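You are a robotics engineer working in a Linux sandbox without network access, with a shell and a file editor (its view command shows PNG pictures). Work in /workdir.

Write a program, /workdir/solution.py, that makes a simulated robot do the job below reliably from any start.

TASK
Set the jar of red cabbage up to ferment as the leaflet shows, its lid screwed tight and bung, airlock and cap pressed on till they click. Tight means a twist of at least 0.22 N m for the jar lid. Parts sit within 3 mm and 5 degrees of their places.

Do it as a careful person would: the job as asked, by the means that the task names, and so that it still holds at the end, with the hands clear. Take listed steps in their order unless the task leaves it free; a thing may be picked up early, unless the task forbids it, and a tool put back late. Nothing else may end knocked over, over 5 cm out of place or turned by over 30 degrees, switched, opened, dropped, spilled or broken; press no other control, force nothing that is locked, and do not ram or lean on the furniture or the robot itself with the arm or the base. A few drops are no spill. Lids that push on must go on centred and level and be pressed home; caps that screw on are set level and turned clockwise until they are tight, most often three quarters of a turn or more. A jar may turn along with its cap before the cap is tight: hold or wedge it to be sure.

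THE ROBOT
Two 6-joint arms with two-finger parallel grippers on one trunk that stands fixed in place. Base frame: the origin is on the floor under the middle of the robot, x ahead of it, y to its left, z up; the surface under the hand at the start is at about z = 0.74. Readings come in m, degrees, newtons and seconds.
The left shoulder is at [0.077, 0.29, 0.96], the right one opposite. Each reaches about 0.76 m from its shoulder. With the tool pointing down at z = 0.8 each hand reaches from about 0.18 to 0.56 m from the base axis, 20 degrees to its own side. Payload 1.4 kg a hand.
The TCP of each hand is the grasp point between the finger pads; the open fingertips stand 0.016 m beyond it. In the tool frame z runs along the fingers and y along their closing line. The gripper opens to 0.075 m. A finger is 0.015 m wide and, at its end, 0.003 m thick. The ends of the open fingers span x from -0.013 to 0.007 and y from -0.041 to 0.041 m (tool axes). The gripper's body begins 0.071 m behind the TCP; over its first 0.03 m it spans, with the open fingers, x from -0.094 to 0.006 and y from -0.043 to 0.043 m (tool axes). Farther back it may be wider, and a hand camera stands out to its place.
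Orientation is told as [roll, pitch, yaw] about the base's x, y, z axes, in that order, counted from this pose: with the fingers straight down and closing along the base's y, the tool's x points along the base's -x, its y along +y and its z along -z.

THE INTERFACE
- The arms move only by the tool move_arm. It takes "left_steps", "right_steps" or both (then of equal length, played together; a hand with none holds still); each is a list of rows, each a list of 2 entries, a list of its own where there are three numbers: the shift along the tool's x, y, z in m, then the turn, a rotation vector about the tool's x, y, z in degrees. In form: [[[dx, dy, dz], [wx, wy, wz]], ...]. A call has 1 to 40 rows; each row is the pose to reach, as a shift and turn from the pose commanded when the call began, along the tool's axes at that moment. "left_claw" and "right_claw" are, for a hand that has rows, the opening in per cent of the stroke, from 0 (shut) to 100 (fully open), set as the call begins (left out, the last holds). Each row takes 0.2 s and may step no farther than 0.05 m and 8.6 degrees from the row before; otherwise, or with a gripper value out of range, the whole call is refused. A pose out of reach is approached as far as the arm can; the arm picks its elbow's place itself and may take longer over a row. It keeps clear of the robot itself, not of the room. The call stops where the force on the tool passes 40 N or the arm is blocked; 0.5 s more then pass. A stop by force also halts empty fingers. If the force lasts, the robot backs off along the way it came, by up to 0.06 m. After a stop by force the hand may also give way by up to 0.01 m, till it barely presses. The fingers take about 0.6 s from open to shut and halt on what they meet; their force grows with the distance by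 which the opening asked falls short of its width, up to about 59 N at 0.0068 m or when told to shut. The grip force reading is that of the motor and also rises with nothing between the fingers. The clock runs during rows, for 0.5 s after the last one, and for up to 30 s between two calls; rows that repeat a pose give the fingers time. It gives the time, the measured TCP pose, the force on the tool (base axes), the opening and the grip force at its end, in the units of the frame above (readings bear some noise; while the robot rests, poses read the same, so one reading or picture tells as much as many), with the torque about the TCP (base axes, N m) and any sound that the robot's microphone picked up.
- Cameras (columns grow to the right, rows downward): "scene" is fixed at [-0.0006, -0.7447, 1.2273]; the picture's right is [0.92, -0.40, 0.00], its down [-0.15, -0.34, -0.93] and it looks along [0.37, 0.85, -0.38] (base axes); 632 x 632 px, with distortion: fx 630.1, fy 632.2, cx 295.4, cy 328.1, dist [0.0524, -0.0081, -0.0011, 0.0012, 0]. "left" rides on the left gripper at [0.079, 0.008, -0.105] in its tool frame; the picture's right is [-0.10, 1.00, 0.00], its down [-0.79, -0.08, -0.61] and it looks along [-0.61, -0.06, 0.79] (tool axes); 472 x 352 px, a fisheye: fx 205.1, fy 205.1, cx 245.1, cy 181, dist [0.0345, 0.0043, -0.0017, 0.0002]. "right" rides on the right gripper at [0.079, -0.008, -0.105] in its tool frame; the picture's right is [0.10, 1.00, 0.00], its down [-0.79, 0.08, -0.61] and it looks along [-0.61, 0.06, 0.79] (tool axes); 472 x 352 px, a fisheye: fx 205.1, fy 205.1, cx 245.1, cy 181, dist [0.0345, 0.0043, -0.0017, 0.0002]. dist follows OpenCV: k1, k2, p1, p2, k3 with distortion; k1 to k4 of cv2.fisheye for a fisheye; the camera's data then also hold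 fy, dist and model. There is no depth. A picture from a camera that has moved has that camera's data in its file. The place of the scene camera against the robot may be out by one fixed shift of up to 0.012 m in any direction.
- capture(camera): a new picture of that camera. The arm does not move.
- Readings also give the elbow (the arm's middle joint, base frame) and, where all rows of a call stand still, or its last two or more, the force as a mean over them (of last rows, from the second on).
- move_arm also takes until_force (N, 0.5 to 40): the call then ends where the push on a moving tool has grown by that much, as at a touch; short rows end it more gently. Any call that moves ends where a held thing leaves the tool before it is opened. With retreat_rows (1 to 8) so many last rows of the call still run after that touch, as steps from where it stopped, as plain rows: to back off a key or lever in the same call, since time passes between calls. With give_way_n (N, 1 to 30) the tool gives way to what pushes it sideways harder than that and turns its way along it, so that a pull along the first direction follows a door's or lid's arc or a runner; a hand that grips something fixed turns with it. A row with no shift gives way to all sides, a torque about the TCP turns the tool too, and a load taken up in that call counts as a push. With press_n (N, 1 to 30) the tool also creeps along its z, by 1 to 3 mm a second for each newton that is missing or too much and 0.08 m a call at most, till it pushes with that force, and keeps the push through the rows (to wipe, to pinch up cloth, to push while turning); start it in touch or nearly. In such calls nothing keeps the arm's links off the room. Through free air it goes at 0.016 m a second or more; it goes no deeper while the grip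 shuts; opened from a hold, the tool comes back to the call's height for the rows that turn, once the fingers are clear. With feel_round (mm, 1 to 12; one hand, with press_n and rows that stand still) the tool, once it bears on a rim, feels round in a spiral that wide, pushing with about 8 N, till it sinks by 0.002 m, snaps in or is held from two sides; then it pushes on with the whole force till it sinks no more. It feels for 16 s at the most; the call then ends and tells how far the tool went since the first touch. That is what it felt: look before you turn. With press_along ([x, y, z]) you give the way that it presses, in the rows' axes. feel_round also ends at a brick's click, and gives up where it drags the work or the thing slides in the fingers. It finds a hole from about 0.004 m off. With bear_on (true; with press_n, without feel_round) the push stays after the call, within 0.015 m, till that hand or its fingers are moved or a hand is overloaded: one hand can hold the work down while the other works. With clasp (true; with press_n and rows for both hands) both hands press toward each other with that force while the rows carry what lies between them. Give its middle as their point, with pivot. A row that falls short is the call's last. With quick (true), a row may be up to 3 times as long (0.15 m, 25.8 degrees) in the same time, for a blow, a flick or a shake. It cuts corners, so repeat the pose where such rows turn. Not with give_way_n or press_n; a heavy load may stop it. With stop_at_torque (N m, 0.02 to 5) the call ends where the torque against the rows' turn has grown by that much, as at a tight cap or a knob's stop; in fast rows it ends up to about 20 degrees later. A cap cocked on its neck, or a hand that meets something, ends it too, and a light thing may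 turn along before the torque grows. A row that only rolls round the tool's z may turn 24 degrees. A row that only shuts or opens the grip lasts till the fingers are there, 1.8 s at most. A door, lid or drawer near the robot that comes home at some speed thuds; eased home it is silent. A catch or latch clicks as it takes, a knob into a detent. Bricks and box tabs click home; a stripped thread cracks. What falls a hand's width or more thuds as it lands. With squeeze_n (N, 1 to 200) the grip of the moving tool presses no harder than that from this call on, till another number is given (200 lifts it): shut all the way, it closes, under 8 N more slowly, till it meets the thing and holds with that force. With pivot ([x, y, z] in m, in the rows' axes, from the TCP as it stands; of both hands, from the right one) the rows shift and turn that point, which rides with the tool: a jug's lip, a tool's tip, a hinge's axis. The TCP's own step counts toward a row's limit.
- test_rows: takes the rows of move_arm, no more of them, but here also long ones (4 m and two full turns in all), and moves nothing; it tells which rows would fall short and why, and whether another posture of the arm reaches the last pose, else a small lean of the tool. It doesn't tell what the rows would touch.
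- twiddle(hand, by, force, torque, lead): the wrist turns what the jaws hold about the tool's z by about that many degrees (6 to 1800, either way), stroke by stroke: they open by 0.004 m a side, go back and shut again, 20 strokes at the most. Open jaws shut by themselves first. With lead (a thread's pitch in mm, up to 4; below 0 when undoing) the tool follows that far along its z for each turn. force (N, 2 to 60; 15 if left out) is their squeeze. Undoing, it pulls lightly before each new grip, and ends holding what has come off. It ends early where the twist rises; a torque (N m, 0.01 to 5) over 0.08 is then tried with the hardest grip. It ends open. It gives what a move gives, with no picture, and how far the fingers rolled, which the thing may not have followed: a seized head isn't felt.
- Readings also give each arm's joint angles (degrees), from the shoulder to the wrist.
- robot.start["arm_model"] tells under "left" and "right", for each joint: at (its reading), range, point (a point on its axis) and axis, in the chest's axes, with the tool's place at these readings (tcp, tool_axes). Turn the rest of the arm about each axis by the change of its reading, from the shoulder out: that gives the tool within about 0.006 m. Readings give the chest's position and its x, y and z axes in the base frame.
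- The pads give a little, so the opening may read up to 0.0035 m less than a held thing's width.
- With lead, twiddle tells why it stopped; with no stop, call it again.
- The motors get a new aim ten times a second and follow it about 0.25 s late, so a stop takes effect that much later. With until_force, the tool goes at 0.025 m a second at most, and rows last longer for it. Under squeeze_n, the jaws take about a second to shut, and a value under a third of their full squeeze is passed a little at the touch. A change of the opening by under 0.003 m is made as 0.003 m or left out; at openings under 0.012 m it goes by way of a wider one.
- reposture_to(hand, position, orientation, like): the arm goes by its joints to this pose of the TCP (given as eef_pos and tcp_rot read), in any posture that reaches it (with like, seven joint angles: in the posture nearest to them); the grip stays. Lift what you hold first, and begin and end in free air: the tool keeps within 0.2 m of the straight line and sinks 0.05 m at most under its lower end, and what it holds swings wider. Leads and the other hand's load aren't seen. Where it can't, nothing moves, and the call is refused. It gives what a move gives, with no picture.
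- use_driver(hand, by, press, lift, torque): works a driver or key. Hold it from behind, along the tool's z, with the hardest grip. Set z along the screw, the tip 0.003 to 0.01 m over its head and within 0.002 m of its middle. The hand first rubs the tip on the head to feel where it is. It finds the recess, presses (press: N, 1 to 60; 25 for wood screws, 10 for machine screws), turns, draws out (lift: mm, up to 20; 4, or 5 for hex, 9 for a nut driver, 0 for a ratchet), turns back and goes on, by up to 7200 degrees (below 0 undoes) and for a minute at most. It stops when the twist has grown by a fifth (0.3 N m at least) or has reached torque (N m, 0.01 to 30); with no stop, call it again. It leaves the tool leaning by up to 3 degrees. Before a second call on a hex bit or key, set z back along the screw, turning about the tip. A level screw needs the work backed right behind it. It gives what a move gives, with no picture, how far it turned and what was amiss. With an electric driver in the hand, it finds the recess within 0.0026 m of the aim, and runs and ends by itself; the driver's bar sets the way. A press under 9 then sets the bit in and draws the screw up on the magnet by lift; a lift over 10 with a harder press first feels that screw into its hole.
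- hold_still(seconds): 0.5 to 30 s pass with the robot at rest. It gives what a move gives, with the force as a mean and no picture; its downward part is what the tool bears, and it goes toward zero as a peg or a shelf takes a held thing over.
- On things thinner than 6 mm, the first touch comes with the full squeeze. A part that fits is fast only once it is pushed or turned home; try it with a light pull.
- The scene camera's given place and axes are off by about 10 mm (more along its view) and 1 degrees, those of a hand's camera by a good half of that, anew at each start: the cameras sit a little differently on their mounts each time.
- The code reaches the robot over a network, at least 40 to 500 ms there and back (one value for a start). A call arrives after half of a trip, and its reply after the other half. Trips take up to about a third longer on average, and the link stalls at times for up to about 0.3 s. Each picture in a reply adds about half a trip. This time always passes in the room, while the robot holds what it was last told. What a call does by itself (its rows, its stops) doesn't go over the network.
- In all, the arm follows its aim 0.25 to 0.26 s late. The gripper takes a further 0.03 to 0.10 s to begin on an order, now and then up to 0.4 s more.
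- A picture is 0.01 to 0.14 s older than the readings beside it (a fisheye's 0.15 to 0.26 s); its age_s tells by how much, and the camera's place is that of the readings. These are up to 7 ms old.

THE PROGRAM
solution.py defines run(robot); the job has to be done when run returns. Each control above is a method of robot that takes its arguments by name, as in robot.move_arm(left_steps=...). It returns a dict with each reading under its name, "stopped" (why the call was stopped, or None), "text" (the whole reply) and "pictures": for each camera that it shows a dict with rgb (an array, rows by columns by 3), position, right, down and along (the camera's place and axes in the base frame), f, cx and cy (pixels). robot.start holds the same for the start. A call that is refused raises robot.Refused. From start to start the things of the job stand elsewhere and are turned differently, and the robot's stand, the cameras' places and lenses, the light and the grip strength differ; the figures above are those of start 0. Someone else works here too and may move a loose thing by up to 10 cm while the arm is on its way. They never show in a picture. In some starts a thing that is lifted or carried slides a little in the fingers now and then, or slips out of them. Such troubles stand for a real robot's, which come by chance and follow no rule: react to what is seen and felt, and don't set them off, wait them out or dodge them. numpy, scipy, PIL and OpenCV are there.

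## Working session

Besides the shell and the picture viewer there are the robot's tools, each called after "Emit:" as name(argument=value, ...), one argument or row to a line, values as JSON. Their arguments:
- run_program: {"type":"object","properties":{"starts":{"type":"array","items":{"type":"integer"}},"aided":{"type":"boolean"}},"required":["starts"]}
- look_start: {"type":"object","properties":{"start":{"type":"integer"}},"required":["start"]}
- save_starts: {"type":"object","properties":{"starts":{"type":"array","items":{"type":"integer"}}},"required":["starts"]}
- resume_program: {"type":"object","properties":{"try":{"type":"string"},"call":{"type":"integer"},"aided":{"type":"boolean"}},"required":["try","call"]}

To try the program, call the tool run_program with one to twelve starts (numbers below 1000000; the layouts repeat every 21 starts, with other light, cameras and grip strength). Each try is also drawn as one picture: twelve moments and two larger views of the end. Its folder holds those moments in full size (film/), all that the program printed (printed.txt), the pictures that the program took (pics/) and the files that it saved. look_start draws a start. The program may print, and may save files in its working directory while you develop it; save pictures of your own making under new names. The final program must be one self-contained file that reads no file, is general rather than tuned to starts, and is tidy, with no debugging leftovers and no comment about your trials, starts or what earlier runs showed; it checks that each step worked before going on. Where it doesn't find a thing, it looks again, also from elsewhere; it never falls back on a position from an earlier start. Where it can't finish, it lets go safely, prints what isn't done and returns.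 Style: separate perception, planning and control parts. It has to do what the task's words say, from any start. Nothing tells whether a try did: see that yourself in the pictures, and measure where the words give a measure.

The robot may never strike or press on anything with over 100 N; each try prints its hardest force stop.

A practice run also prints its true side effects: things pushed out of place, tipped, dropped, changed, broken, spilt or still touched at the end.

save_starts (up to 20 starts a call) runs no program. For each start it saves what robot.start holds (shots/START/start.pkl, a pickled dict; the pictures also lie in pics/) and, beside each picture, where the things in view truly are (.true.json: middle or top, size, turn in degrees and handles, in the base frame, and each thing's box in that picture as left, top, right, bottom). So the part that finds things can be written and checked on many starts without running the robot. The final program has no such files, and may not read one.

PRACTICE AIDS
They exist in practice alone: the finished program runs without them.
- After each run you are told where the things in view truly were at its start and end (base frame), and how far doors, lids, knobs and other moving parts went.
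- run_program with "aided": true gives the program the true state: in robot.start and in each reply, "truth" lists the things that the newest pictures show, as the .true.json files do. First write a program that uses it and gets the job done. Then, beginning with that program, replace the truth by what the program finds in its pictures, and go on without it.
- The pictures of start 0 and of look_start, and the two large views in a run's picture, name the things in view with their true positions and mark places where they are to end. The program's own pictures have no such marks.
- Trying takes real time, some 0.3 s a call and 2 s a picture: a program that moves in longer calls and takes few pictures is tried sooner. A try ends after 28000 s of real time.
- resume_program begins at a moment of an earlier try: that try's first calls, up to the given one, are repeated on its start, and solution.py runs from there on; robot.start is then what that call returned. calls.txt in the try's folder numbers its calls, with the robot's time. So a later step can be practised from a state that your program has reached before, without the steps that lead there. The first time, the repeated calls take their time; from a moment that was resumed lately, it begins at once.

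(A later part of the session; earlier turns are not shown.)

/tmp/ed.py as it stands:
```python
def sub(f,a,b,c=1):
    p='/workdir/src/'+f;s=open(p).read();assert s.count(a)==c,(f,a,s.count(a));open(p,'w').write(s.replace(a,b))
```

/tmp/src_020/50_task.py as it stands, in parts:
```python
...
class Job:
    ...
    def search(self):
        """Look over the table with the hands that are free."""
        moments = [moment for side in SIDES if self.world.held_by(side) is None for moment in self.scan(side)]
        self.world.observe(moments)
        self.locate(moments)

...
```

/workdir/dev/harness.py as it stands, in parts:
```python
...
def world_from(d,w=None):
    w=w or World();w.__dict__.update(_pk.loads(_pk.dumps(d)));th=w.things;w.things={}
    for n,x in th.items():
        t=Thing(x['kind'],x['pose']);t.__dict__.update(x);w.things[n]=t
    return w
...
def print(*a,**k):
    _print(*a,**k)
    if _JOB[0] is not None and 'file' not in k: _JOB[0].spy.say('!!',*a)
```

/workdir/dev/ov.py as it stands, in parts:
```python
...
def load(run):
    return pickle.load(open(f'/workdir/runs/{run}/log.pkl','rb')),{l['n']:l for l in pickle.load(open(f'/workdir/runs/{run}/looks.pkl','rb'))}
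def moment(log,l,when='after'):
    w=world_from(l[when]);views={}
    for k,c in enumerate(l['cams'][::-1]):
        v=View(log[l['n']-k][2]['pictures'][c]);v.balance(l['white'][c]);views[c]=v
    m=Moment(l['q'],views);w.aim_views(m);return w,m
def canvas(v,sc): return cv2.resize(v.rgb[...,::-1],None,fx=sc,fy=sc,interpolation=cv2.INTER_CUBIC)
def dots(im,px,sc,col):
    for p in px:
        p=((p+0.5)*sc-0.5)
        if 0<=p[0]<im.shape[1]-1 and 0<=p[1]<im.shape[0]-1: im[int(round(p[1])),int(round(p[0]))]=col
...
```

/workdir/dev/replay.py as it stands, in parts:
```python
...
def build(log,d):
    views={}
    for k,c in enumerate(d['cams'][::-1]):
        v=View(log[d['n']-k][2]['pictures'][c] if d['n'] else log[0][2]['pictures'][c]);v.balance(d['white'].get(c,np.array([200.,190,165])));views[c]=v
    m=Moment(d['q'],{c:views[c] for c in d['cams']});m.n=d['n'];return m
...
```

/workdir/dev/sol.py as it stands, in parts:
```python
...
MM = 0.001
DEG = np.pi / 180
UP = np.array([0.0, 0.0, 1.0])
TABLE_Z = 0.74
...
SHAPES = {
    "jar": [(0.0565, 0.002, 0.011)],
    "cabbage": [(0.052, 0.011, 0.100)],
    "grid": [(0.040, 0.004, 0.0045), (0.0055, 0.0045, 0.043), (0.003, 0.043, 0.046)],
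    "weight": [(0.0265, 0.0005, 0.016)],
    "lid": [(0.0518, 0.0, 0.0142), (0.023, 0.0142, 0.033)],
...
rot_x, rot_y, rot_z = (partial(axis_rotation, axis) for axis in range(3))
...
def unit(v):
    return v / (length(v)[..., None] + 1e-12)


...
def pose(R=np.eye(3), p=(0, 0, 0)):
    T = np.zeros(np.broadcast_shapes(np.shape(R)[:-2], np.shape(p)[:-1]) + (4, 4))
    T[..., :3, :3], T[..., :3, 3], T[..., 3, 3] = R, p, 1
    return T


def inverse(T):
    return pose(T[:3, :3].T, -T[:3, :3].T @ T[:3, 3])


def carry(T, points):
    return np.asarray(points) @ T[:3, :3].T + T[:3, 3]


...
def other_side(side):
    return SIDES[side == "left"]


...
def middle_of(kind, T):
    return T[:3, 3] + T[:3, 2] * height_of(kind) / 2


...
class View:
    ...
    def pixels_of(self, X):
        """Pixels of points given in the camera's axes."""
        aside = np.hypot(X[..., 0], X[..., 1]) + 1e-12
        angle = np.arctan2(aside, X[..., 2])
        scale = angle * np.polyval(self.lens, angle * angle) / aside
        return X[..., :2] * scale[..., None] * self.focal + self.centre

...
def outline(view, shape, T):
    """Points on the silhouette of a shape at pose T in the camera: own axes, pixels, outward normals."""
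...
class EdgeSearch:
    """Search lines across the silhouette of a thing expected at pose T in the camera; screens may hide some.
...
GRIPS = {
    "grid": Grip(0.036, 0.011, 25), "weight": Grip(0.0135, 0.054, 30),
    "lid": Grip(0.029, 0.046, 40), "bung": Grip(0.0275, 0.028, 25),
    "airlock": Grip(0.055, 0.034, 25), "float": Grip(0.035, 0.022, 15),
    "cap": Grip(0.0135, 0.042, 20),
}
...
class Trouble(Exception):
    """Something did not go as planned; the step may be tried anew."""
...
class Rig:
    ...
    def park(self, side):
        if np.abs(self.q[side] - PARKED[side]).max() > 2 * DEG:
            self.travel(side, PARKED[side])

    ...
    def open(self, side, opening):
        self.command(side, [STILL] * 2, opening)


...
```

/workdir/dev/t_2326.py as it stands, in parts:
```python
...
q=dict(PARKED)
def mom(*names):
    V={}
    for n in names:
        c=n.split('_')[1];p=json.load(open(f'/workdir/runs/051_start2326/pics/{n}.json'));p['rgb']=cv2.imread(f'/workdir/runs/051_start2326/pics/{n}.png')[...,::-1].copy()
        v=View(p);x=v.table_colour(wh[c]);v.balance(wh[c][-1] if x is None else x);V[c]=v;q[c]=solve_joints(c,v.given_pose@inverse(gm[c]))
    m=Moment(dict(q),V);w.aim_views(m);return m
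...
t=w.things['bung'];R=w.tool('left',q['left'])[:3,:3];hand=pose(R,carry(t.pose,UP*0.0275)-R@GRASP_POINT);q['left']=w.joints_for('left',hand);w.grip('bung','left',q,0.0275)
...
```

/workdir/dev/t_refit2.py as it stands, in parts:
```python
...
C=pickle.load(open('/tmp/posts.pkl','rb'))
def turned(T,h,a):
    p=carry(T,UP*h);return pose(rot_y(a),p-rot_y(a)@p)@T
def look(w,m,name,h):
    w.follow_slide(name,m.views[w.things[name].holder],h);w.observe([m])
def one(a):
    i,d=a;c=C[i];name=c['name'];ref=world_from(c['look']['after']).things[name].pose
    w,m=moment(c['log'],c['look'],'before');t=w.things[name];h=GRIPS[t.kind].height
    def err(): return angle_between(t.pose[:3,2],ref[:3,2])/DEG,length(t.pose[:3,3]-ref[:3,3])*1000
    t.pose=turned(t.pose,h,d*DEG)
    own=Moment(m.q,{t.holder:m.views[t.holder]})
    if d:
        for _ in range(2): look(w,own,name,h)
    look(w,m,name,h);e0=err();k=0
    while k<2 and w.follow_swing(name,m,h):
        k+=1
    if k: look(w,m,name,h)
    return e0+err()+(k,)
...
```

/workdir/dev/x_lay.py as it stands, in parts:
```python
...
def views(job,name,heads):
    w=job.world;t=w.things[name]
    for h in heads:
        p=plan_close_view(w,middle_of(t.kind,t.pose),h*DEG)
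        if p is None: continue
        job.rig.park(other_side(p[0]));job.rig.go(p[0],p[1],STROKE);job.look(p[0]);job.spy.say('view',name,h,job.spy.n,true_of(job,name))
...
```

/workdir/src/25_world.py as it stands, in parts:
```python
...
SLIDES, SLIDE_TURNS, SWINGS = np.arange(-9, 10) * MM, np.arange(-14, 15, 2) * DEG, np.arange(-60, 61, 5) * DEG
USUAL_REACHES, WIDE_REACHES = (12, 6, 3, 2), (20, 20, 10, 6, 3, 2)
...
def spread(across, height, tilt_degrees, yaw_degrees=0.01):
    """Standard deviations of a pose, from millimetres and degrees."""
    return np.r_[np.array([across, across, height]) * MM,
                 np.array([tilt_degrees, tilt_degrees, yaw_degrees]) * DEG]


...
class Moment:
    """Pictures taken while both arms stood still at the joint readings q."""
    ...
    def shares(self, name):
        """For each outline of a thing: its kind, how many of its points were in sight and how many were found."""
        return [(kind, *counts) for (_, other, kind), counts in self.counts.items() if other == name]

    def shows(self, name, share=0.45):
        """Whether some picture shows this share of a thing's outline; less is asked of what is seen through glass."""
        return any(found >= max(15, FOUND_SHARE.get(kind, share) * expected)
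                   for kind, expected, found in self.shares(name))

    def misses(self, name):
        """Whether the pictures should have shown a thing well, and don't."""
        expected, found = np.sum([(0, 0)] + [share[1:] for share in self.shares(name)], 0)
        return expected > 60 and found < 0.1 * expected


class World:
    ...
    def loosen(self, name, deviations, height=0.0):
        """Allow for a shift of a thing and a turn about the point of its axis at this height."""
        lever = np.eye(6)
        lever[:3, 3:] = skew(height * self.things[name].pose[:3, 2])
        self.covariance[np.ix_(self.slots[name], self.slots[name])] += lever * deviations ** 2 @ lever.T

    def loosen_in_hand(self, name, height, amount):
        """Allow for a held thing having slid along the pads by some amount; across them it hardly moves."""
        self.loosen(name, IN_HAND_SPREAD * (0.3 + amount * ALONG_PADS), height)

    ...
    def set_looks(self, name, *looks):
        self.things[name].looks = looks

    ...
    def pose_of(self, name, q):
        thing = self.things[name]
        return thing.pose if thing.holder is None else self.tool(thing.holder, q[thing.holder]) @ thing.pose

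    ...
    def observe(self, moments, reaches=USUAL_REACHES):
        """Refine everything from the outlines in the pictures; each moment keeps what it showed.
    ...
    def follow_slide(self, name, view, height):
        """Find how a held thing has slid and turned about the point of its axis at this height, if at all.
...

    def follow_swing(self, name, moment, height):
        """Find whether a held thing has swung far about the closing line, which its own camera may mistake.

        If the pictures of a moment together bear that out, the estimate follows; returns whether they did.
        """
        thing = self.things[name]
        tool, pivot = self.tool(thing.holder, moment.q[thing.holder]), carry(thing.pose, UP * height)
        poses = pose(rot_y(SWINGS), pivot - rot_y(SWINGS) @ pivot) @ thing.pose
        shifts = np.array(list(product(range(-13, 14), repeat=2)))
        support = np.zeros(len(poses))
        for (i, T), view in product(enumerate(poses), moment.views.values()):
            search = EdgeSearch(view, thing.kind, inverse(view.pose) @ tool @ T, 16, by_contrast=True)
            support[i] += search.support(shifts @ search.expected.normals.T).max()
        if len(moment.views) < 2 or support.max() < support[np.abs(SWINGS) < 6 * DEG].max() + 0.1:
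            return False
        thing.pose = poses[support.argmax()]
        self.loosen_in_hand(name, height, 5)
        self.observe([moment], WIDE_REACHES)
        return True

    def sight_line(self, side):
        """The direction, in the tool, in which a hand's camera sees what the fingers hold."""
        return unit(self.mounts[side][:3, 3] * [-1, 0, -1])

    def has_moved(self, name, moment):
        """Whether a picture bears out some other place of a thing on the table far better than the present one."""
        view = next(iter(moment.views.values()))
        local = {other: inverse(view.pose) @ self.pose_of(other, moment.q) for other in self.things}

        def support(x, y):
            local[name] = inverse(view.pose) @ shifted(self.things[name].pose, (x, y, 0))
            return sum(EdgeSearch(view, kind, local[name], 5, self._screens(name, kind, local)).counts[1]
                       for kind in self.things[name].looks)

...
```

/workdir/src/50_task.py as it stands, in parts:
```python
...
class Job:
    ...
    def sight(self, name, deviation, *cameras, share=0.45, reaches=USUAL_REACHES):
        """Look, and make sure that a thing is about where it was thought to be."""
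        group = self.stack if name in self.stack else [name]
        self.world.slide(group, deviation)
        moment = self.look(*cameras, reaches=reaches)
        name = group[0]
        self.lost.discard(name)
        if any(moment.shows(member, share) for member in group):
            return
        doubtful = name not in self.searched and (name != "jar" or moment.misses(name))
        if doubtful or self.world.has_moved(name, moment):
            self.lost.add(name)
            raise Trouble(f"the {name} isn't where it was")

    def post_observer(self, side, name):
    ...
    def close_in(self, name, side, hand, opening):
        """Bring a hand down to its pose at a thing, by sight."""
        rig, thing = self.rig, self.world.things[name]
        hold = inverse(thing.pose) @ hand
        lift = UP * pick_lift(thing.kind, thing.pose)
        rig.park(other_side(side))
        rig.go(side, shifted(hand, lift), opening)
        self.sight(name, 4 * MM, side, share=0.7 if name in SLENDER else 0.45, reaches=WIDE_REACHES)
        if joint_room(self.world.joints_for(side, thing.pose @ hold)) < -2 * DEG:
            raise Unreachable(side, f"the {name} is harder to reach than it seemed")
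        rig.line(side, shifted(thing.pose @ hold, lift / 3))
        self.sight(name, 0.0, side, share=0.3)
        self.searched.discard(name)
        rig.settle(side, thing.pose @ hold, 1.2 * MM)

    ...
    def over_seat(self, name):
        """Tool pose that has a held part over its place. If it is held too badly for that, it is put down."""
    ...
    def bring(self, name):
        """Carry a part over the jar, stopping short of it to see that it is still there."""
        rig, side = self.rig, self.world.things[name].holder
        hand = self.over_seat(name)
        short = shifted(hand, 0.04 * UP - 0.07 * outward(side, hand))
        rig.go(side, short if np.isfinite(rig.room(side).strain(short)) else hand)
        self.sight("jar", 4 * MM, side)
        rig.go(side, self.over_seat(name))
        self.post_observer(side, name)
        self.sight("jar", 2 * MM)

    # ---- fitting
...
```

```bash
cd /workdir && cat > /tmp/x.py <<'E'
src=open('/workdir/dev/t_2326.py').read().split('for _ in range(2): print')[0]
exec(src)
def curves(m):
    tool,pivot=w.tool('left',m.q['left']),carry(t.pose,UP*0.0275)
    poses=pose(rot_y(SWINGS),pivot-rot_y(SWINGS)@pivot)@t.pose;shifts=np.array(list(product(range(-13,14),repeat=2)))
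    print(np.array([np.arctan2(T[0,2],-T[2,2])/DEG for T in poses]).round().astype(int))
    for bc in (True,False):
      for c,v in m.views.items():
        out=[]
        for T in poses:
            s=EdgeSearch(v,'bung',inverse(v.pose)@tool@T,16,by_contrast=bc);out.append(s.support(shifts@s.expected.normals.T).max())
        print(bc,c[0],(np.array(out)*100).round().astype(int))
    ims=[]
    for c,v in m.views.items():
        im=canvas(v,8);Tc=inverse(v.pose)@tool@t.pose;dots(im,outline(v,SHAPES['bung'],Tc)[1],8,(255,255,0));p=v.pixels_of(carry(Tc,UP*0.015)).astype(int);ims.append(im[(p[1]-35)*8:(p[1]+35)*8,(p[0]-35)*8:(p[0]+35)*8])
    return np.hstack(ims)
a=curves(m);m=mom('441_left','442_right');w.observe([m]);b=curves(m);cv2.imwrite('/tmp/a.png',np.vstack([a,b]))
E
python3 /tmp/x.py | tail -10
```

```text
[103  98  93  88  83  78  73  68  63  58  53  48  43  38  33  28  23  18  13   8   3  -2  -7 -12 -17]
True l [26 30 34 37 37 41 42 45 50 59 69 71 63 52 55 54 68 80 78 69 60 50 39 34 32]
True r [37 44 44 46 47 50 56 55 61 60 52 47 45 45 43 41 42 41 40 40 44 42 42 42 42]
False l [15 18 19 23 26 32 37 40 43 54 53 52 42 36 47 44 52 61 63 63 61 48 35 28 27]
False r [16 22 22 28 27 32 37 41 45 50 45 31 26 24 23 21 23 21 21 21 19 21 22 24 24]
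[104  99  94  89  84  79  74  69  64  59  54  49  44  39  34  29  24  19  14   9   4  -1  -6 -11 -16]
True l [35 39 44 46 45 44 54 62 72 83 86 75 64 51 62 60 63 59 67 73 77 60 51 43 39]
True r [43 43 46 48 49 53 58 65 68 77 65 57 52 48 48 50 45 45 47 46 46 46 48 49 50]
False l [20 22 24 27 33 37 46 51 50 52 51 51 49 39 47 52 47 40 41 46 54 46 39 33 27]
False r [20 20 21 24 33 33 35 44 49 63 56 40 28 21 18 17 17 18 21 20 26 28 26 27 28]
```

View /tmp/a.png

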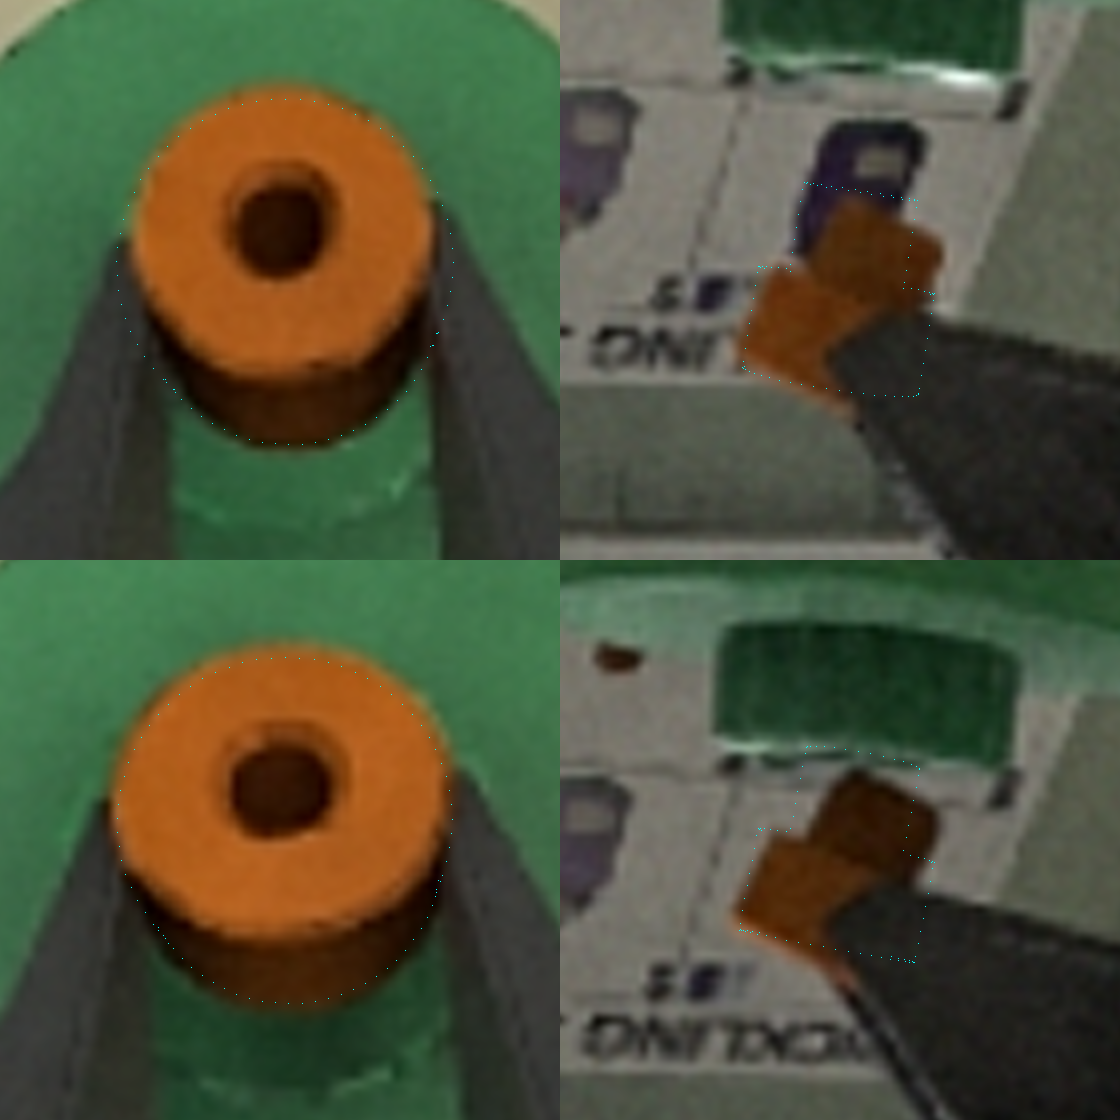

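```bash
cd /workdir && python3 - <<'E'
import re
p='/workdir/src/25_world.py';s=open(p).read()
a=s.index('    def follow_swing(');b=s.index('    def sight_line(')
s=s[:a]+'''    def follow_swing(self, name, moment, height):
        """Find whether a held thing has swung far about the closing line, which its own camera may mistake.

        The other hand's picture suggests how far. Returns whether both bear that out, and the estimate has followed.
        """
        thing, side = self.things[name], self.things[name].holder
        view, pivot = moment.views[other_side(side)], carry(thing.pose, UP * height)
        poses = pose(rot_y(SWINGS), pivot - rot_y(SWINGS) @ pivot) @ thing.pose
        tool, shifts = inverse(view.pose) @ self.tool(side, moment.q[side]), np.mgrid[-13:14, -13:14].reshape(2, -1).T

        def support(T):
            searches = [EdgeSearch(view, thing.kind, tool @ T, 16, by_contrast=choice) for choice in (False, True)]
            return sum(search.support(shifts @ search.expected.normals.T).max() for search in searches)

        def agreement():
            return sum(found / (expected + 1) for _, expected, found in moment.shares(name))

        def refit(world):
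            world.things[name].pose = poses[best]
            world.loosen_in_hand(name, height, 5)
            world.observe([moment], WIDE_REACHES)
            return agreement()

        best, before = np.argmax([support(T) for T in poses]), agreement()
        if abs(SWINGS[best]) < 8 * DEG or refit(deepcopy(self)) < before + 0.2:
            return False
        refit(self)
        return True

'''+s[b:]
open(p,'w').write(s)
E
sed -n 1,30p src/00_head.py
```

```text
"""Set a jar of red cabbage up to ferment, as its leaflet shows.

Order: pressing grid, two weights, lid (screwed tight), bung, airlock, float, cap.

The file has five parts: geometry, perception, planning, control and the task.
Lengths are in metres and angles in radians unless a name says otherwise.
"""
from collections import Counter, namedtuple
from contextlib import suppress
from functools import partial
from itertools import product

import cv2
import numpy as np
from scipy.sparse.csgraph import dijkstra
from scipy.spatial import ConvexHull
from scipy.spatial.transform import Rotation
```

```bash
cd /workdir && sed -i 's/^from contextlib import suppress$/from contextlib import suppress\nfrom copy import deepcopy/' src/00_head.py && python3 dev/build.py && python3 dev/t_2326.py | tail -9 && sed -i 's/    look(w,m,name,h);e0=err();k=0/    look(w,m,name,h);e0=err();k=0/; s/        k+=1$/        k+=1;look(w,m,name,h)/; /    if k: look/d' dev/t_refit2.py && time python3 dev/t_refit2.py
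```

```text
['432_left', '433_right'] axis in tool 43.0 [ 4.35  0.04 10.81] [('bung', np.int64(49), np.int64(38)), ('bung', np.int64(80), np.int64(29))]
False
swing axis in tool 43.0 [ 4.35  0.04 10.81] [('bung', np.int64(62), np.int64(43)), ('bung', np.int64(61), np.int64(37))]
False
swing axis in tool 43.0 [ 4.35  0.04 10.81] [('bung', np.int64(62), np.int64(43)), ('bung', np.int64(61), np.int64(37))]
['441_left', '442_right'] axis in tool 43.9 [ 4.23  0.03 11.54] [('bung', np.int64(53), np.int64(29)), ('bung', np.int64(57), np.int64(27))]
5.517296477891134
['447_left', '449_right'] axis in tool 57.5 [ 6.69  0.05 11.11] [('bung', np.int64(57), np.int64(48)), ('bung', np.int64(68), np.int64(52))]
19.0209435678105
0 airlock 35 bad before 0 fired 0 bad after 0 med err [0.05 0.07] max [0.6  0.41]
0 bung 35 bad before 0 fired 0 bad after 0 med err [0.03 0.03] max [0.16 0.09]
0 cap 35 bad before 0 fired 0 bad after 0 med err [0.02 0.02] max [0.07 0.22]
0 float 35 bad before 0 fired 0 bad after 0 med err [0.03 0.03] max [0.13 0.11]
0 grid 36 bad before 0 fired 0 bad after 0 med err [0.03 0.04] max [0.09 0.16]
0 lid 36 bad before 0 fired 0 bad after 0 med err [0.02 0.02] max [0.16 0.3 ]
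0 weight 72 bad before 0 fired 0 bad after 0 med err [0.03 0.03] max [0.13 0.1 ]
25 airlock 11 bad before 11 fired 11 bad after 0 med err [0.57 0.85] max [4.01 1.93]
25 bung 11 bad before 9 fired 9 bad after 0 med err [0.36 0.28] max [1.29 0.7 ]
25 cap 11 bad before 9 fired 4 bad after 5 med err [0.5  0.91] max [31.74  9.07]
25 float 13 bad before 9 fired 9 bad after 0 med err [0.58 0.43] max [1.76 5.55]
25 grid 13 bad before 13 fired 13 bad after 0 med err [0.21 1.05] max [1.27 3.08]
-25 airlock 11 bad before 10 fired 10 bad after 0 med err [1.02 1.03] max [4.83 1.9 ]
-25 bung 11 bad before 10 fired 4 bad after 6 med err [16.36  5.66] max [35.43 16.05]
-25 cap 11 bad before 10 fired 6 bad after 4 med err [0.31 0.7 ] max [23.95  5.48]
-25 float 13 bad before 4 fired 1 bad after 3 med err [1.63 0.4 ] max [32.   16.45]
-25 grid 13 bad before 10 fired 10 bad after 0 med err [0.19 0.98] max [0.51 3.56]
40 airlock 11 bad before 11 fired 11 bad after 0 med err [0.92 0.99] max [3.7  2.13]
40 bung 11 bad before 11 fired 10 bad after 1 med err [0.67 0.31] max [39.1  15.65]
40 cap 11 bad before 11 fired 9 bad after 3 med err [0.31 0.45] max [59.44 10.65]
40 float 13 bad before 13 fired 13 bad after 0 med err [0.45 0.49] max [1.62 5.36]
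40 grid 13 bad before 13 fired 12 bad after 2 med err [0.19 1.03] max [102.27  51.39]
-40 airlock 11 bad before 11 fired 11 bad after 0 med err [1.44 0.84] max [4.63 2.04]
-40 bung 11 bad before 11 fired 4 bad after 7 med err [25.16  9.28] max [43.83 19.69]
-40 cap 11 bad before 11 fired 9 bad after 4 med err [0.16 0.48] max [31.47  8.18]
-40 float 13 bad before 12 fired 1 bad after 11 med err [32.13 16.14] max [40.65 20.96]
-40 grid 13 bad before 13 fired 13 bad after 0 med err [0.16 0.96] max [0.66 3.51]
real	3m59.513s
user	7m35.730s
sys	0m0.381s
```

```bash
cd /workdir && cat > dev/t_refit3.py <<'E'
from t_refit2 import *
SHF=np.mgrid[-13:14,-13:14].reshape(2,-1).T
def curves(w,m,name):
    t=w.things[name];h=GRIPS[t.kind].height;tool=w.tool(t.holder,m.q[t.holder]);out=[]
    for a in SWINGS:
        row=[]
        for c in (t.holder,other_side(t.holder)):
            v=m.views[c]
            for bc in (False,True):
                s=EdgeSearch(v,t.kind,inverse(v.pose)@tool@turned(t.pose,h,a),16,by_contrast=bc);row.append(s.support(SHF@s.expected.normals.T).max())
        out.append(row)
    return np.array(out)
def one(a):
    i,d=a;c=C[i];name=c['name'];ref=world_from(c['look']['after']).things[name].pose
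    w,m=moment(c['log'],c['look'],'before');t=w.things[name];h=GRIPS[t.kind].height
    t.pose=turned(t.pose,h,d*DEG);own=Moment(m.q,{t.holder:m.views[t.holder]})
    if d:
        for _ in range(2): look(w,own,name,h)
    look(w,m,name,h)
    need=(np.arctan2(ref[0,2],ref[2,2])-np.arctan2(t.pose[0,2],t.pose[2,2])+np.pi)%(2*np.pi)-np.pi
    return t.kind,d,need/DEG,curves(w,m,name)
if __name__=='__main__':
    kinds=np.array([c['name'].split()[0] for c in C]);jobs=[(i,0) for i in range(len(C))]
    for k,d in enumerate((20,-20,35,-35)): jobs+=[(i,d) for i in np.flatnonzero(np.isin(kinds,['bung','float','cap','airlock','grid']))[k%3::3]]
    with Pool(2) as p: pickle.dump(p.map(one,jobs),open('/tmp/curves.pkl','wb'))
E
cd dev && time python3 t_refit3.py && cat > /tmp/x.py <<'E'
import pickle,numpy as np
R=pickle.load(open('/tmp/curves.pkl','rb'));S=np.arange(-60,61,5)
real=np.array([[15,18,19,23,26,32,37,40,43,54,53,52,42,36,47,44,52,61,63,63,61,48,35,28,27],[26,30,34,37,37,41,42,45,50,59,69,71,63,52,55,54,68,80,78,69,60,50,39,34,32],[16,22,22,28,27,32,37,41,45,50,45,31,26,24,23,21,23,21,21,21,19,21,22,24,24],[37,44,44,46,47,50,56,55,61,60,52,47,45,45,43,41,42,41,40,40,44,42,42,42,42]]).T/100
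need=np.array([r[2] for r in R]);Cv=np.array([r[3] for r in R]);d=np.array([r[1] for r in R])
print((abs(need)>10).sum())
for wts in ([0,1,0,1],[1,1,1,1],[.5,.5,1,1],[.25,.25,1,1],[0,0,1,1],[0,.5,1,1],[0,.5,0,1],[0,0,0,1],[0,0,1,0],[0,1,1,1],[0,.5,.5,1]):
  for nr in (1,6):
    wts=np.array(wts,float);s=Cv@wts/wts[2:].sum();best=S[s.argmax(1)];gain=(s.max(1)-s[:,abs(S)<nr].max(1))*(abs(best)>9)
    top=np.sort(gain[d==0])[::-1][:3];thr=max(top[0],0.02)+0.02;bad=abs(need)>10;fire=gain>thr
    sr=real@wts/wts[2:].sum()
    print(wts,nr,'top false',top.round(2),'fixed',(bad&fire&(abs(best-need)<10)).sum(),'wrong',(fire&(abs(best-need)>=10)).sum(),'real',S[sr.argmax()],(sr.max()-sr[abs(S)<nr].max()).round(2))
E
python3 /tmp/x.py
```

```text
183
[0. 1. 0. 1.] 1 top false [0.21 0.17 0.08] fixed 151 wrong 1 real -10 0.13
[0. 1. 0. 1.] 6 top false [0.12 0.09 0.08] fixed 161 wrong 1 real -10 0.03
[1. 1. 1. 1.] 1 top false [0.21 0.17 0.05] fixed 145 wrong 0 real -15 0.24
[1. 1. 1. 1.] 6 top false [0.12 0.09 0.05] fixed 161 wrong 3 real -15 0.11
[0.5 0.5 1.  1. ] 1 top false [0.12 0.12 0.08] fixed 169 wrong 4 real -15 0.21
[0.5 0.5 1.  1. ] 6 top false [0.1  0.06 0.04] fixed 164 wrong 4 real -15 0.14
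[0.25 0.25 1.   1.  ] 1 top false [0.15 0.1  0.05] fixed 159 wrong 3 real -15 0.2
[0.25 0.25 1.   1.  ] 6 top false [0.09 0.03 0.03] fixed 166 wrong 6 real -15 0.15
[0. 0. 1. 1.] 1 top false [0.19 0.14 0.07] fixed 137 wrong 3 real -15 0.2
[0. 0. 1. 1.] 6 top false [0.08 0.08 0.05] fixed 167 wrong 6 real -15 0.16
[0.  0.5 1.  1. ] 1 top false [0.16 0.1  0.04] fixed 158 wrong 2 real -15 0.19
[0.  0.5 1.  1. ] 6 top false [0.11 0.03 0.03] fixed 163 wrong 4 real -15 0.13
[0.  0.5 0.  1. ] 1 top false [0.13 0.12 0.08] fixed 166 wrong 2 real -15 0.13
[0.  0.5 0.  1. ] 6 top false [0.13 0.06 0.04] fixed 160 wrong 2 real -15 0.07
[0. 0. 0. 1.] 1 top false [0.18 0.15 0.08] fixed 142 wrong 2 real -20 0.16
[0. 0. 0. 1.] 6 top false [0.11 0.08 0.04] fixed 161 wrong 3 real -20 0.14
[0. 0. 1. 0.] 1 top false [0.2  0.13 0.1 ] fixed 130 wrong 3 real -15 0.24
[0. 0. 1. 0.] 6 top false [0.08 0.08 0.07] fixed 158 wrong 6 real -15 0.19
[0. 1. 1. 1.] 1 top false [0.14 0.12 0.08] fixed 165 wrong 2 real -15 0.17
[0. 1. 1. 1.] 6 top false [0.14 0.06 0.04] fixed 157 wrong 2 real -15 0.1
[0.  0.5 0.5 1. ] 1 top false [0.15 0.11 0.06] fixed 163 wrong 1 real -15 0.17
[0.  0.5 0.5 1. ] 6 top false [0.12 0.04 0.03] fixed 164 wrong 3 real -15 0.11
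real	3m13.884s
user	6m14.963s
sys	0m0.498s
```

```bash
cd /workdir && sed -i '/^from copy import deepcopy$/d' src/00_head.py && python3 - <<'E'
import sys; sys.path.insert(0,'/tmp')
from ed import sub
p='/workdir/src/25_world.py';s=open(p).read()
a=s.index('    def follow_swing(');b=s.index('    def sight_line(')
s=s[:a]+'''    def follow_swing(self, name, moment, height):
        """Find whether a held thing has swung far about the closing line, and if so follow it and return true.

        The hand's own camera may mistake such a swing, so it counts less than the other one.
        """
        thing = self.things[name]
        tool, pivot = self.tool(thing.holder, moment.q[thing.holder]), carry(thing.pose, UP * height)
        poses = pose(rot_y(SWINGS), pivot - rot_y(SWINGS) @ pivot) @ thing.pose
        shifts, support = np.mgrid[-13:14, -13:14].reshape(2, -1).T, np.zeros(len(poses))
        for (i, T), (camera, view), by_contrast in product(enumerate(poses), moment.views.items(), (False, True)):
            search = EdgeSearch(view, thing.kind, inverse(view.pose) @ tool @ T, 16, by_contrast=by_contrast)
            support[i] += search.support(shifts @ search.expected.normals.T).max() / (1 + (camera == thing.holder))
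        if len(moment.views) < 2 or support.max() < support[np.abs(SWINGS) < 6 * DEG].max() + 0.23:
            return False
        thing.pose = poses[support.argmax()]
        self.loosen_in_hand(name, height, 5)
        self.observe([moment], WIDE_REACHES)
        return True

'''+s[b:]
open(p,'w').write(s)
sub('50_task.py','''        """Look, and make sure that a thing is about where it was thought to be."""''','''        """Look, make sure that a thing is about where it was thought to be, and return the moment."""''')
sub('50_task.py','''        if any(moment.shows(member, share) for member in group):
            return
        doubtful = name not in self.searched and (name != "jar" or moment.misses(name))
        if doubtful or self.world.has_moved(name, moment):
            self.lost.add(name)
            raise Trouble(f"the {name} isn't where it was")
''','''        if not any(moment.shows(member, share) for member in group):
            doubtful = name not in self.searched and (name != "jar" or moment.misses(name))
            if doubtful or self.world.has_moved(name, moment):
                self.lost.add(name)
                raise Trouble(f"the {name} isn't where it was")
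        return moment
''')
sub('50_task.py','''        rig, side = self.rig, self.world.things[name].holder
        hand = self.over_seat(name)
''','''        rig, thing = self.rig, self.world.things[name]
        side = thing.holder
        rig.park(other_side(side))
        hand = self.over_seat(name)
''')
sub('50_task.py','''        self.sight("jar", 2 * MM)
''','''        if self.world.follow_swing(name, self.sight("jar", 2 * MM), GRIPS[thing.kind].height):
            raise Trouble(f"the {name} has swung round in the fingers")
''')
E
python3 dev/build.py && python3 dev/t_2326.py | tail -9
cat > dev/t_float.py <<'E'
"""Replay from the airlock checkpoint to the float's release; errors of the held float against the airlock."""
import sys;sys.path.insert(0,'/workdir/dev')
from replay import *
import glob,re
def prep(run):
    d=f'/workdir/runs/{run}'
    if not os.path.exists(d+'/state_float.pkl'): return None
    tr=open(d+'/trace.txt').read();n0=int(re.search(r'checkpoint airlock (\d+)',tr)[1]);n1=int(re.search(r'checkpoint float (\d+)',tr)[1])
    log=pickle.load(open(d+'/log.pkl','rb'));ev=[e for e in pickle.load(open(d+'/events.pkl','rb')) if n0<e[1]<=n1]
    return dict(run=run,log={n:log[n] for n in range(n0,n1+1)},ev=ev,world=pickle.load(open(d+'/state_airlock.pkl','rb'))['world'])
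if __name__=='__main__':
    runs=[d.split('/')[-1] for p in ('044','045','046','049','050','052') for d in sorted(glob.glob(f'/workdir/runs/{p}_*'))]
    P=[p for p in map(prep,runs) if p];pickle.dump(P,open('/tmp/floats.pkl','wb'));print(len(P))
E
python3 dev/t_float.py; grep -n "set_looks\|EDGE_SLACK\|sunk float" src/*.py
```

```text
['432_left', '433_right'] axis in tool 43.0 [ 4.35  0.04 10.81] [('bung', np.int64(49), np.int64(38)), ('bung', np.int64(80), np.int64(29))]
True
swing axis in tool 59.3 [ 7.07  0.05 10.37] [('bung', np.int64(62), np.int64(43)), ('bung', np.int64(61), np.int64(37))]
False
swing axis in tool 59.3 [ 7.07  0.05 10.37] [('bung', np.int64(62), np.int64(43)), ('bung', np.int64(61), np.int64(37))]
['441_left', '442_right'] axis in tool 59.8 [ 6.88  0.09 10.77] [('bung', np.int64(65), np.int64(39)), ('bung', np.int64(64), np.int64(48))]
21.418976773571163
['447_left', '449_right'] axis in tool 59.5 [ 6.9   0.09 10.75] [('bung', np.int64(66), np.int64(56)), ('bung', np.int64(69), np.int64(55))]
21.01533113426573
60
src/10_geometry.py:36:    "sunk float": [(0.011, 0.0, 0.036)],
src/20_vision.py:10:    "stand": (62, 14, 0.11, 0.33), "paper": (-100, 40, 0.03, 0.13), "sunk float": (112, 32, 0.04, 0.25),
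src/20_vision.py:188:    if kind == "sunk float":
src/25_world.py:11:EDGE_SLACK = {"cabbage": 0.5, "airlock": 0.4, "sunk float": 0.4, "grid": 0.25, "jar": 0.25}
src/25_world.py:13:FOUND_SHARE = {"cabbage": 0.25, "airlock": 0.3, "sunk float": 0.3}
src/25_world.py:126:    def set_looks(self, name, *looks):
src/25_world.py:320:            if (other == name and kind != "jar") or (kind == "sunk float" and other == "airlock"):
src/25_world.py:332:        parts = [edge_information(view, edges, T, reach / 2.5, np.hypot(EDGE_SLACK.get(kind, 0.15), shape_slack), give)
src/50_task.py:152:            self.world.set_looks(name, self.world.things[name].kind)
src/50_task.py:503:            world.set_looks(name, "sunk float")
src/50_task.py:518:                world.set_looks(hidden)
```

```bash
cd /workdir && cat > dev/t_float2.py <<'E'
import sys;sys.path.insert(0,'/workdir/dev')
from replay import *
from multiprocessing import Pool
P=pickle.load(open('/tmp/floats.pkl','rb'));OPT={}
def one(i):
    p=P[i];w=world_from(p['world']);log=p['log'];last=None;res=None;chk=None
    for name,n,a in p['ev']:
        if name=='observe':
            if not a or (last==n and len(a)==1): continue
            last=n;ms=[build(log,d) for d in a];t=w.things['float'];m=ms[0]
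            if t.holder:
                if OPT.get('sunk'):
                    low=w.pose_of('float',m.q)[2,3]-TABLE_Z<0.240;w.set_looks('float',*(('float','sunk float') if low else ('float',)))
                if t.holder in m.views:
                    w.follow_slide('float',m.views[t.holder],0.035)
                    if OPT.get('walk'): w.loosen('float',np.r_[np.full(4,1e-5),OPT['walk']*DEG,1e-5],0.035)
                if OPT.get('air') and len(m.views)==2 and res is None: w.loosen('airlock',spread(OPT['air'][0],0.01,OPT['air'][1]),0.01)
            w.observe(ms)
            if len(m.views)==2 and (t.holder or 'sunk float' in t.looks):
                tr={x['name']:x for k in range(2) for x in log[n-k][2].get('truth',[])}
                if 'airlock float' not in tr or 'airlock' not in tr: continue
                T=w.pose_of('float',m.q);A=w.things['airlock'].pose;c=middle_of('float',T)
                e=(c-carry(A,UP*(c[2]-A[2,3]))-(np.array(tr['airlock float']['centre'])-tr['airlock']['centre']))*1000
                if t.holder:
                    f=unit(w.tool(t.holder,m.q[t.holder])[:3,0]*[-1,-1,0]);res=[e[:2]@f[:2],np.cross(f,e)[2],(T[:3,2]-A[:3,2])@f/DEG,np.cross(f,T[:3,2]-A[:3,2])[2]/DEG,tr['airlock float']['tilt']]
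                elif res: chk=[e[:2]@f[:2],np.cross(f,e)[2],(np.array(tr['airlock float']['centre'])-tr['airlock']['centre'])[:2]@f[:2]*1000,np.cross(f,np.array(tr['airlock float']['centre'])-tr['airlock']['centre'])[2]*1000]
        else:
            getattr(w,name)(*a[0],**a[1])
            if name=='grip' and OPT.get('pitch'): w.loosen('float',np.r_[np.full(4,1e-5),OPT['pitch']*DEG,1e-5],0.035)
    return (res or [np.nan]*5)+(chk or [np.nan]*4)
def bench(show=False,**o):
    OPT.clear();OPT.update(o)
    with Pool(2) as p: R=np.array(p.map(one,range(len(P))))
    if show:
        for p,r in zip(P,R):
            if r[4]>=2 or np.hypot(r[7],r[8])>2: print(p['run'],r.round(1))
    te=np.hypot(R[:,2],R[:,3])-R[:,4]
    print(o,'fwd %.2f±%.2f side %.2f±%.2f tilt err rms %.2f | check fwd %.2f±%.2f side %.2f±%.2f'%(np.nanmean(R[:,0]),np.nanstd(R[:,0]),np.nanmean(R[:,1]),np.nanstd(R[:,1]),np.sqrt(np.nanmean(te**2)),np.nanmean(R[:,5]),np.nanstd(R[:,5]),np.nanmean(R[:,6]),np.nanstd(R[:,6])),flush=True);return R
if __name__=='__main__':
    R=bench(True);print('landed',np.nanmean(R[:,7:],0),np.nanstd(R[:,7:],0))
    bench(True,sunk=1);bench(pitch=3,walk=1)
E
time python3 dev/t_float2.py
```

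```text
044_start1006 [-0.9  0.  -0.2 -0.1  4.  -0.4 -0.2 -1.3  0.5]
044_start1072 [-0.7  0.6 -0.2  0.1  0.  -1.2  0.   3.5  1. ]
044_start1116 [-1.   0.2 -0.   0.2  2.  -0.9 -0.5  2.2 -0. ]
044_start1182 [ 0.3 -0.1  0.   0.2  2.  -0.2  0.2  0.   0. ]
044_start1336 [ 0.5 -0.2 -3.4  0.2  3.   0.5 -0.5 -1.4  0.2]
045_start1314 [-0.   0.3  0.6  0.3  3.   0.4  1.4 -1.4 -1.7]
045_start1358 [ 0.4  0.4  0.5  0.1  2.   0.6  0.1 -2.  -0.3]
045_start1380 [ 0.5  1.1 -0.3 -0.2  1.   1.2  1.2 -0.6 -2.1]
045_start1402 [ 0.6  0.4  0.1 -0.   2.  -0.1 -0.2 -0.3  0.9]
045_start1468 [-0.4  0.  -0.   0.   1.  -1.   0.6  2.2 -0.1]
046_start1556 [ 0.1  0.3  0.1 -0.1  1.  -0.7  0.6  1.9 -1.2]
046_start1622 [-0.2  0.4  0.2 -0.   2.  -0.9  0.8  0.4 -0.9]
046_start1688 [-0.7 -0.3 -0.3 -0.1  0.  -0.6  0.9  1.7 -1.5]
049_start1820 [ 0.3  0.5 -0.2  0.1  2.  -0.3  0.5  0.2 -1. ]
049_start1864 [-0.4  0.1 -0.2  0.   2.   0.1  0.4 -1.3  0.6]
050_start2172 [ 1.   0.6  0.6 -0.2  3.   0.9  1.1 -1.4 -1.7]
050_start2260 [ 0.4  0.1 -2.3 -0.1  2.   0.4  0.1 -1.4  0.3]
050_start2282 [ 0.4 -0.6  0.3 -0.4  1.   1.  -0.2 -2.1  0.6]
052_start2326 [ 1.   0.7  0.7 -0.1  1.   1.1  1.  -1.5 -1.6]
{} fwd 0.15±0.56 side 0.18±0.45 tilt err rms 1.03 | check fwd -0.01±0.59 side 0.27±0.58
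landed [ 0.15 -0.25] [1.1  0.75]
044_start1006 [-0.4  0.  -1.6 -0.   4.  -0.4 -0.2 -1.3  0.5]
044_start1072 [-0.6  0.6 -0.2  0.1  0.  -1.2  0.   3.5  1. ]
044_start1116 [-0.8  0.2 -0.1  0.2  2.  -0.9 -0.4  2.2 -0. ]
044_start1182 [ 0.  -0.1 -0.2  0.3  2.  -0.2  0.2  0.   0. ]
044_start1336 [ 0.4 -0.2 -3.5  0.1  3.   0.5 -0.5 -1.4  0.2]
045_start1314 [ 0.4  0.3 -0.5  0.3  3.   0.4  1.4 -1.4 -1.7]
045_start1358 [ 0.4  0.5 -0.5  0.   2.   0.6  0.1 -2.  -0.3]
045_start1380 [ 0.4  1.2 -0.2 -0.3  1.   1.2  1.2 -0.6 -2.1]
045_start1402 [ 0.7  0.4 -0.1  0.1  2.  -0.2 -0.2 -0.3  0.9]
045_start1468 [-0.2  0.  -0.2  0.1  1.  -0.9  0.6  2.2 -0.1]
046_start1556 [-0.   0.3  0.1 -0.3  1.  -0.7  0.5  1.9 -1.2]
046_start1622 [-0.   0.4 -0.4 -0.1  2.  -0.9  0.8  0.4 -0.9]
046_start1688 [-0.7 -0.3 -0.4 -0.   0.  -0.6  1.   1.7 -1.5]
049_start1820 [ 0.5  0.5 -0.9  0.1  2.  -0.3  0.5  0.2 -1. ]
049_start1864 [-0.3  0.1 -0.8  0.   2.   0.1  0.4 -1.3  0.6]
050_start2172 [ 1.   0.6 -1.2 -0.1  3.   0.9  1.1 -1.4 -1.7]
050_start2260 [ 0.3  0.1 -2.4 -0.2  2.   0.4  0.1 -1.4  0.3]
050_start2282 [ 0.4 -0.6  0.4 -0.4  1.   1.1 -0.2 -2.1  0.6]
052_start2326 [ 1.2  0.8  0.3  0.   1.   1.2  1.  -1.5 -1.6]
{'sunk': 1} fwd 0.13±0.53 side 0.19±0.45 tilt err rms 0.89 | check fwd -0.01±0.59 side 0.26±0.58
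{'pitch': 3, 'walk': 1} fwd 0.08±0.58 side 0.18±0.44 tilt err rms 0.92 | check fwd -0.02±0.59 side 0.27±0.58
real	4m31.436s
user	8m53.006s
sys	0m1.119s
```

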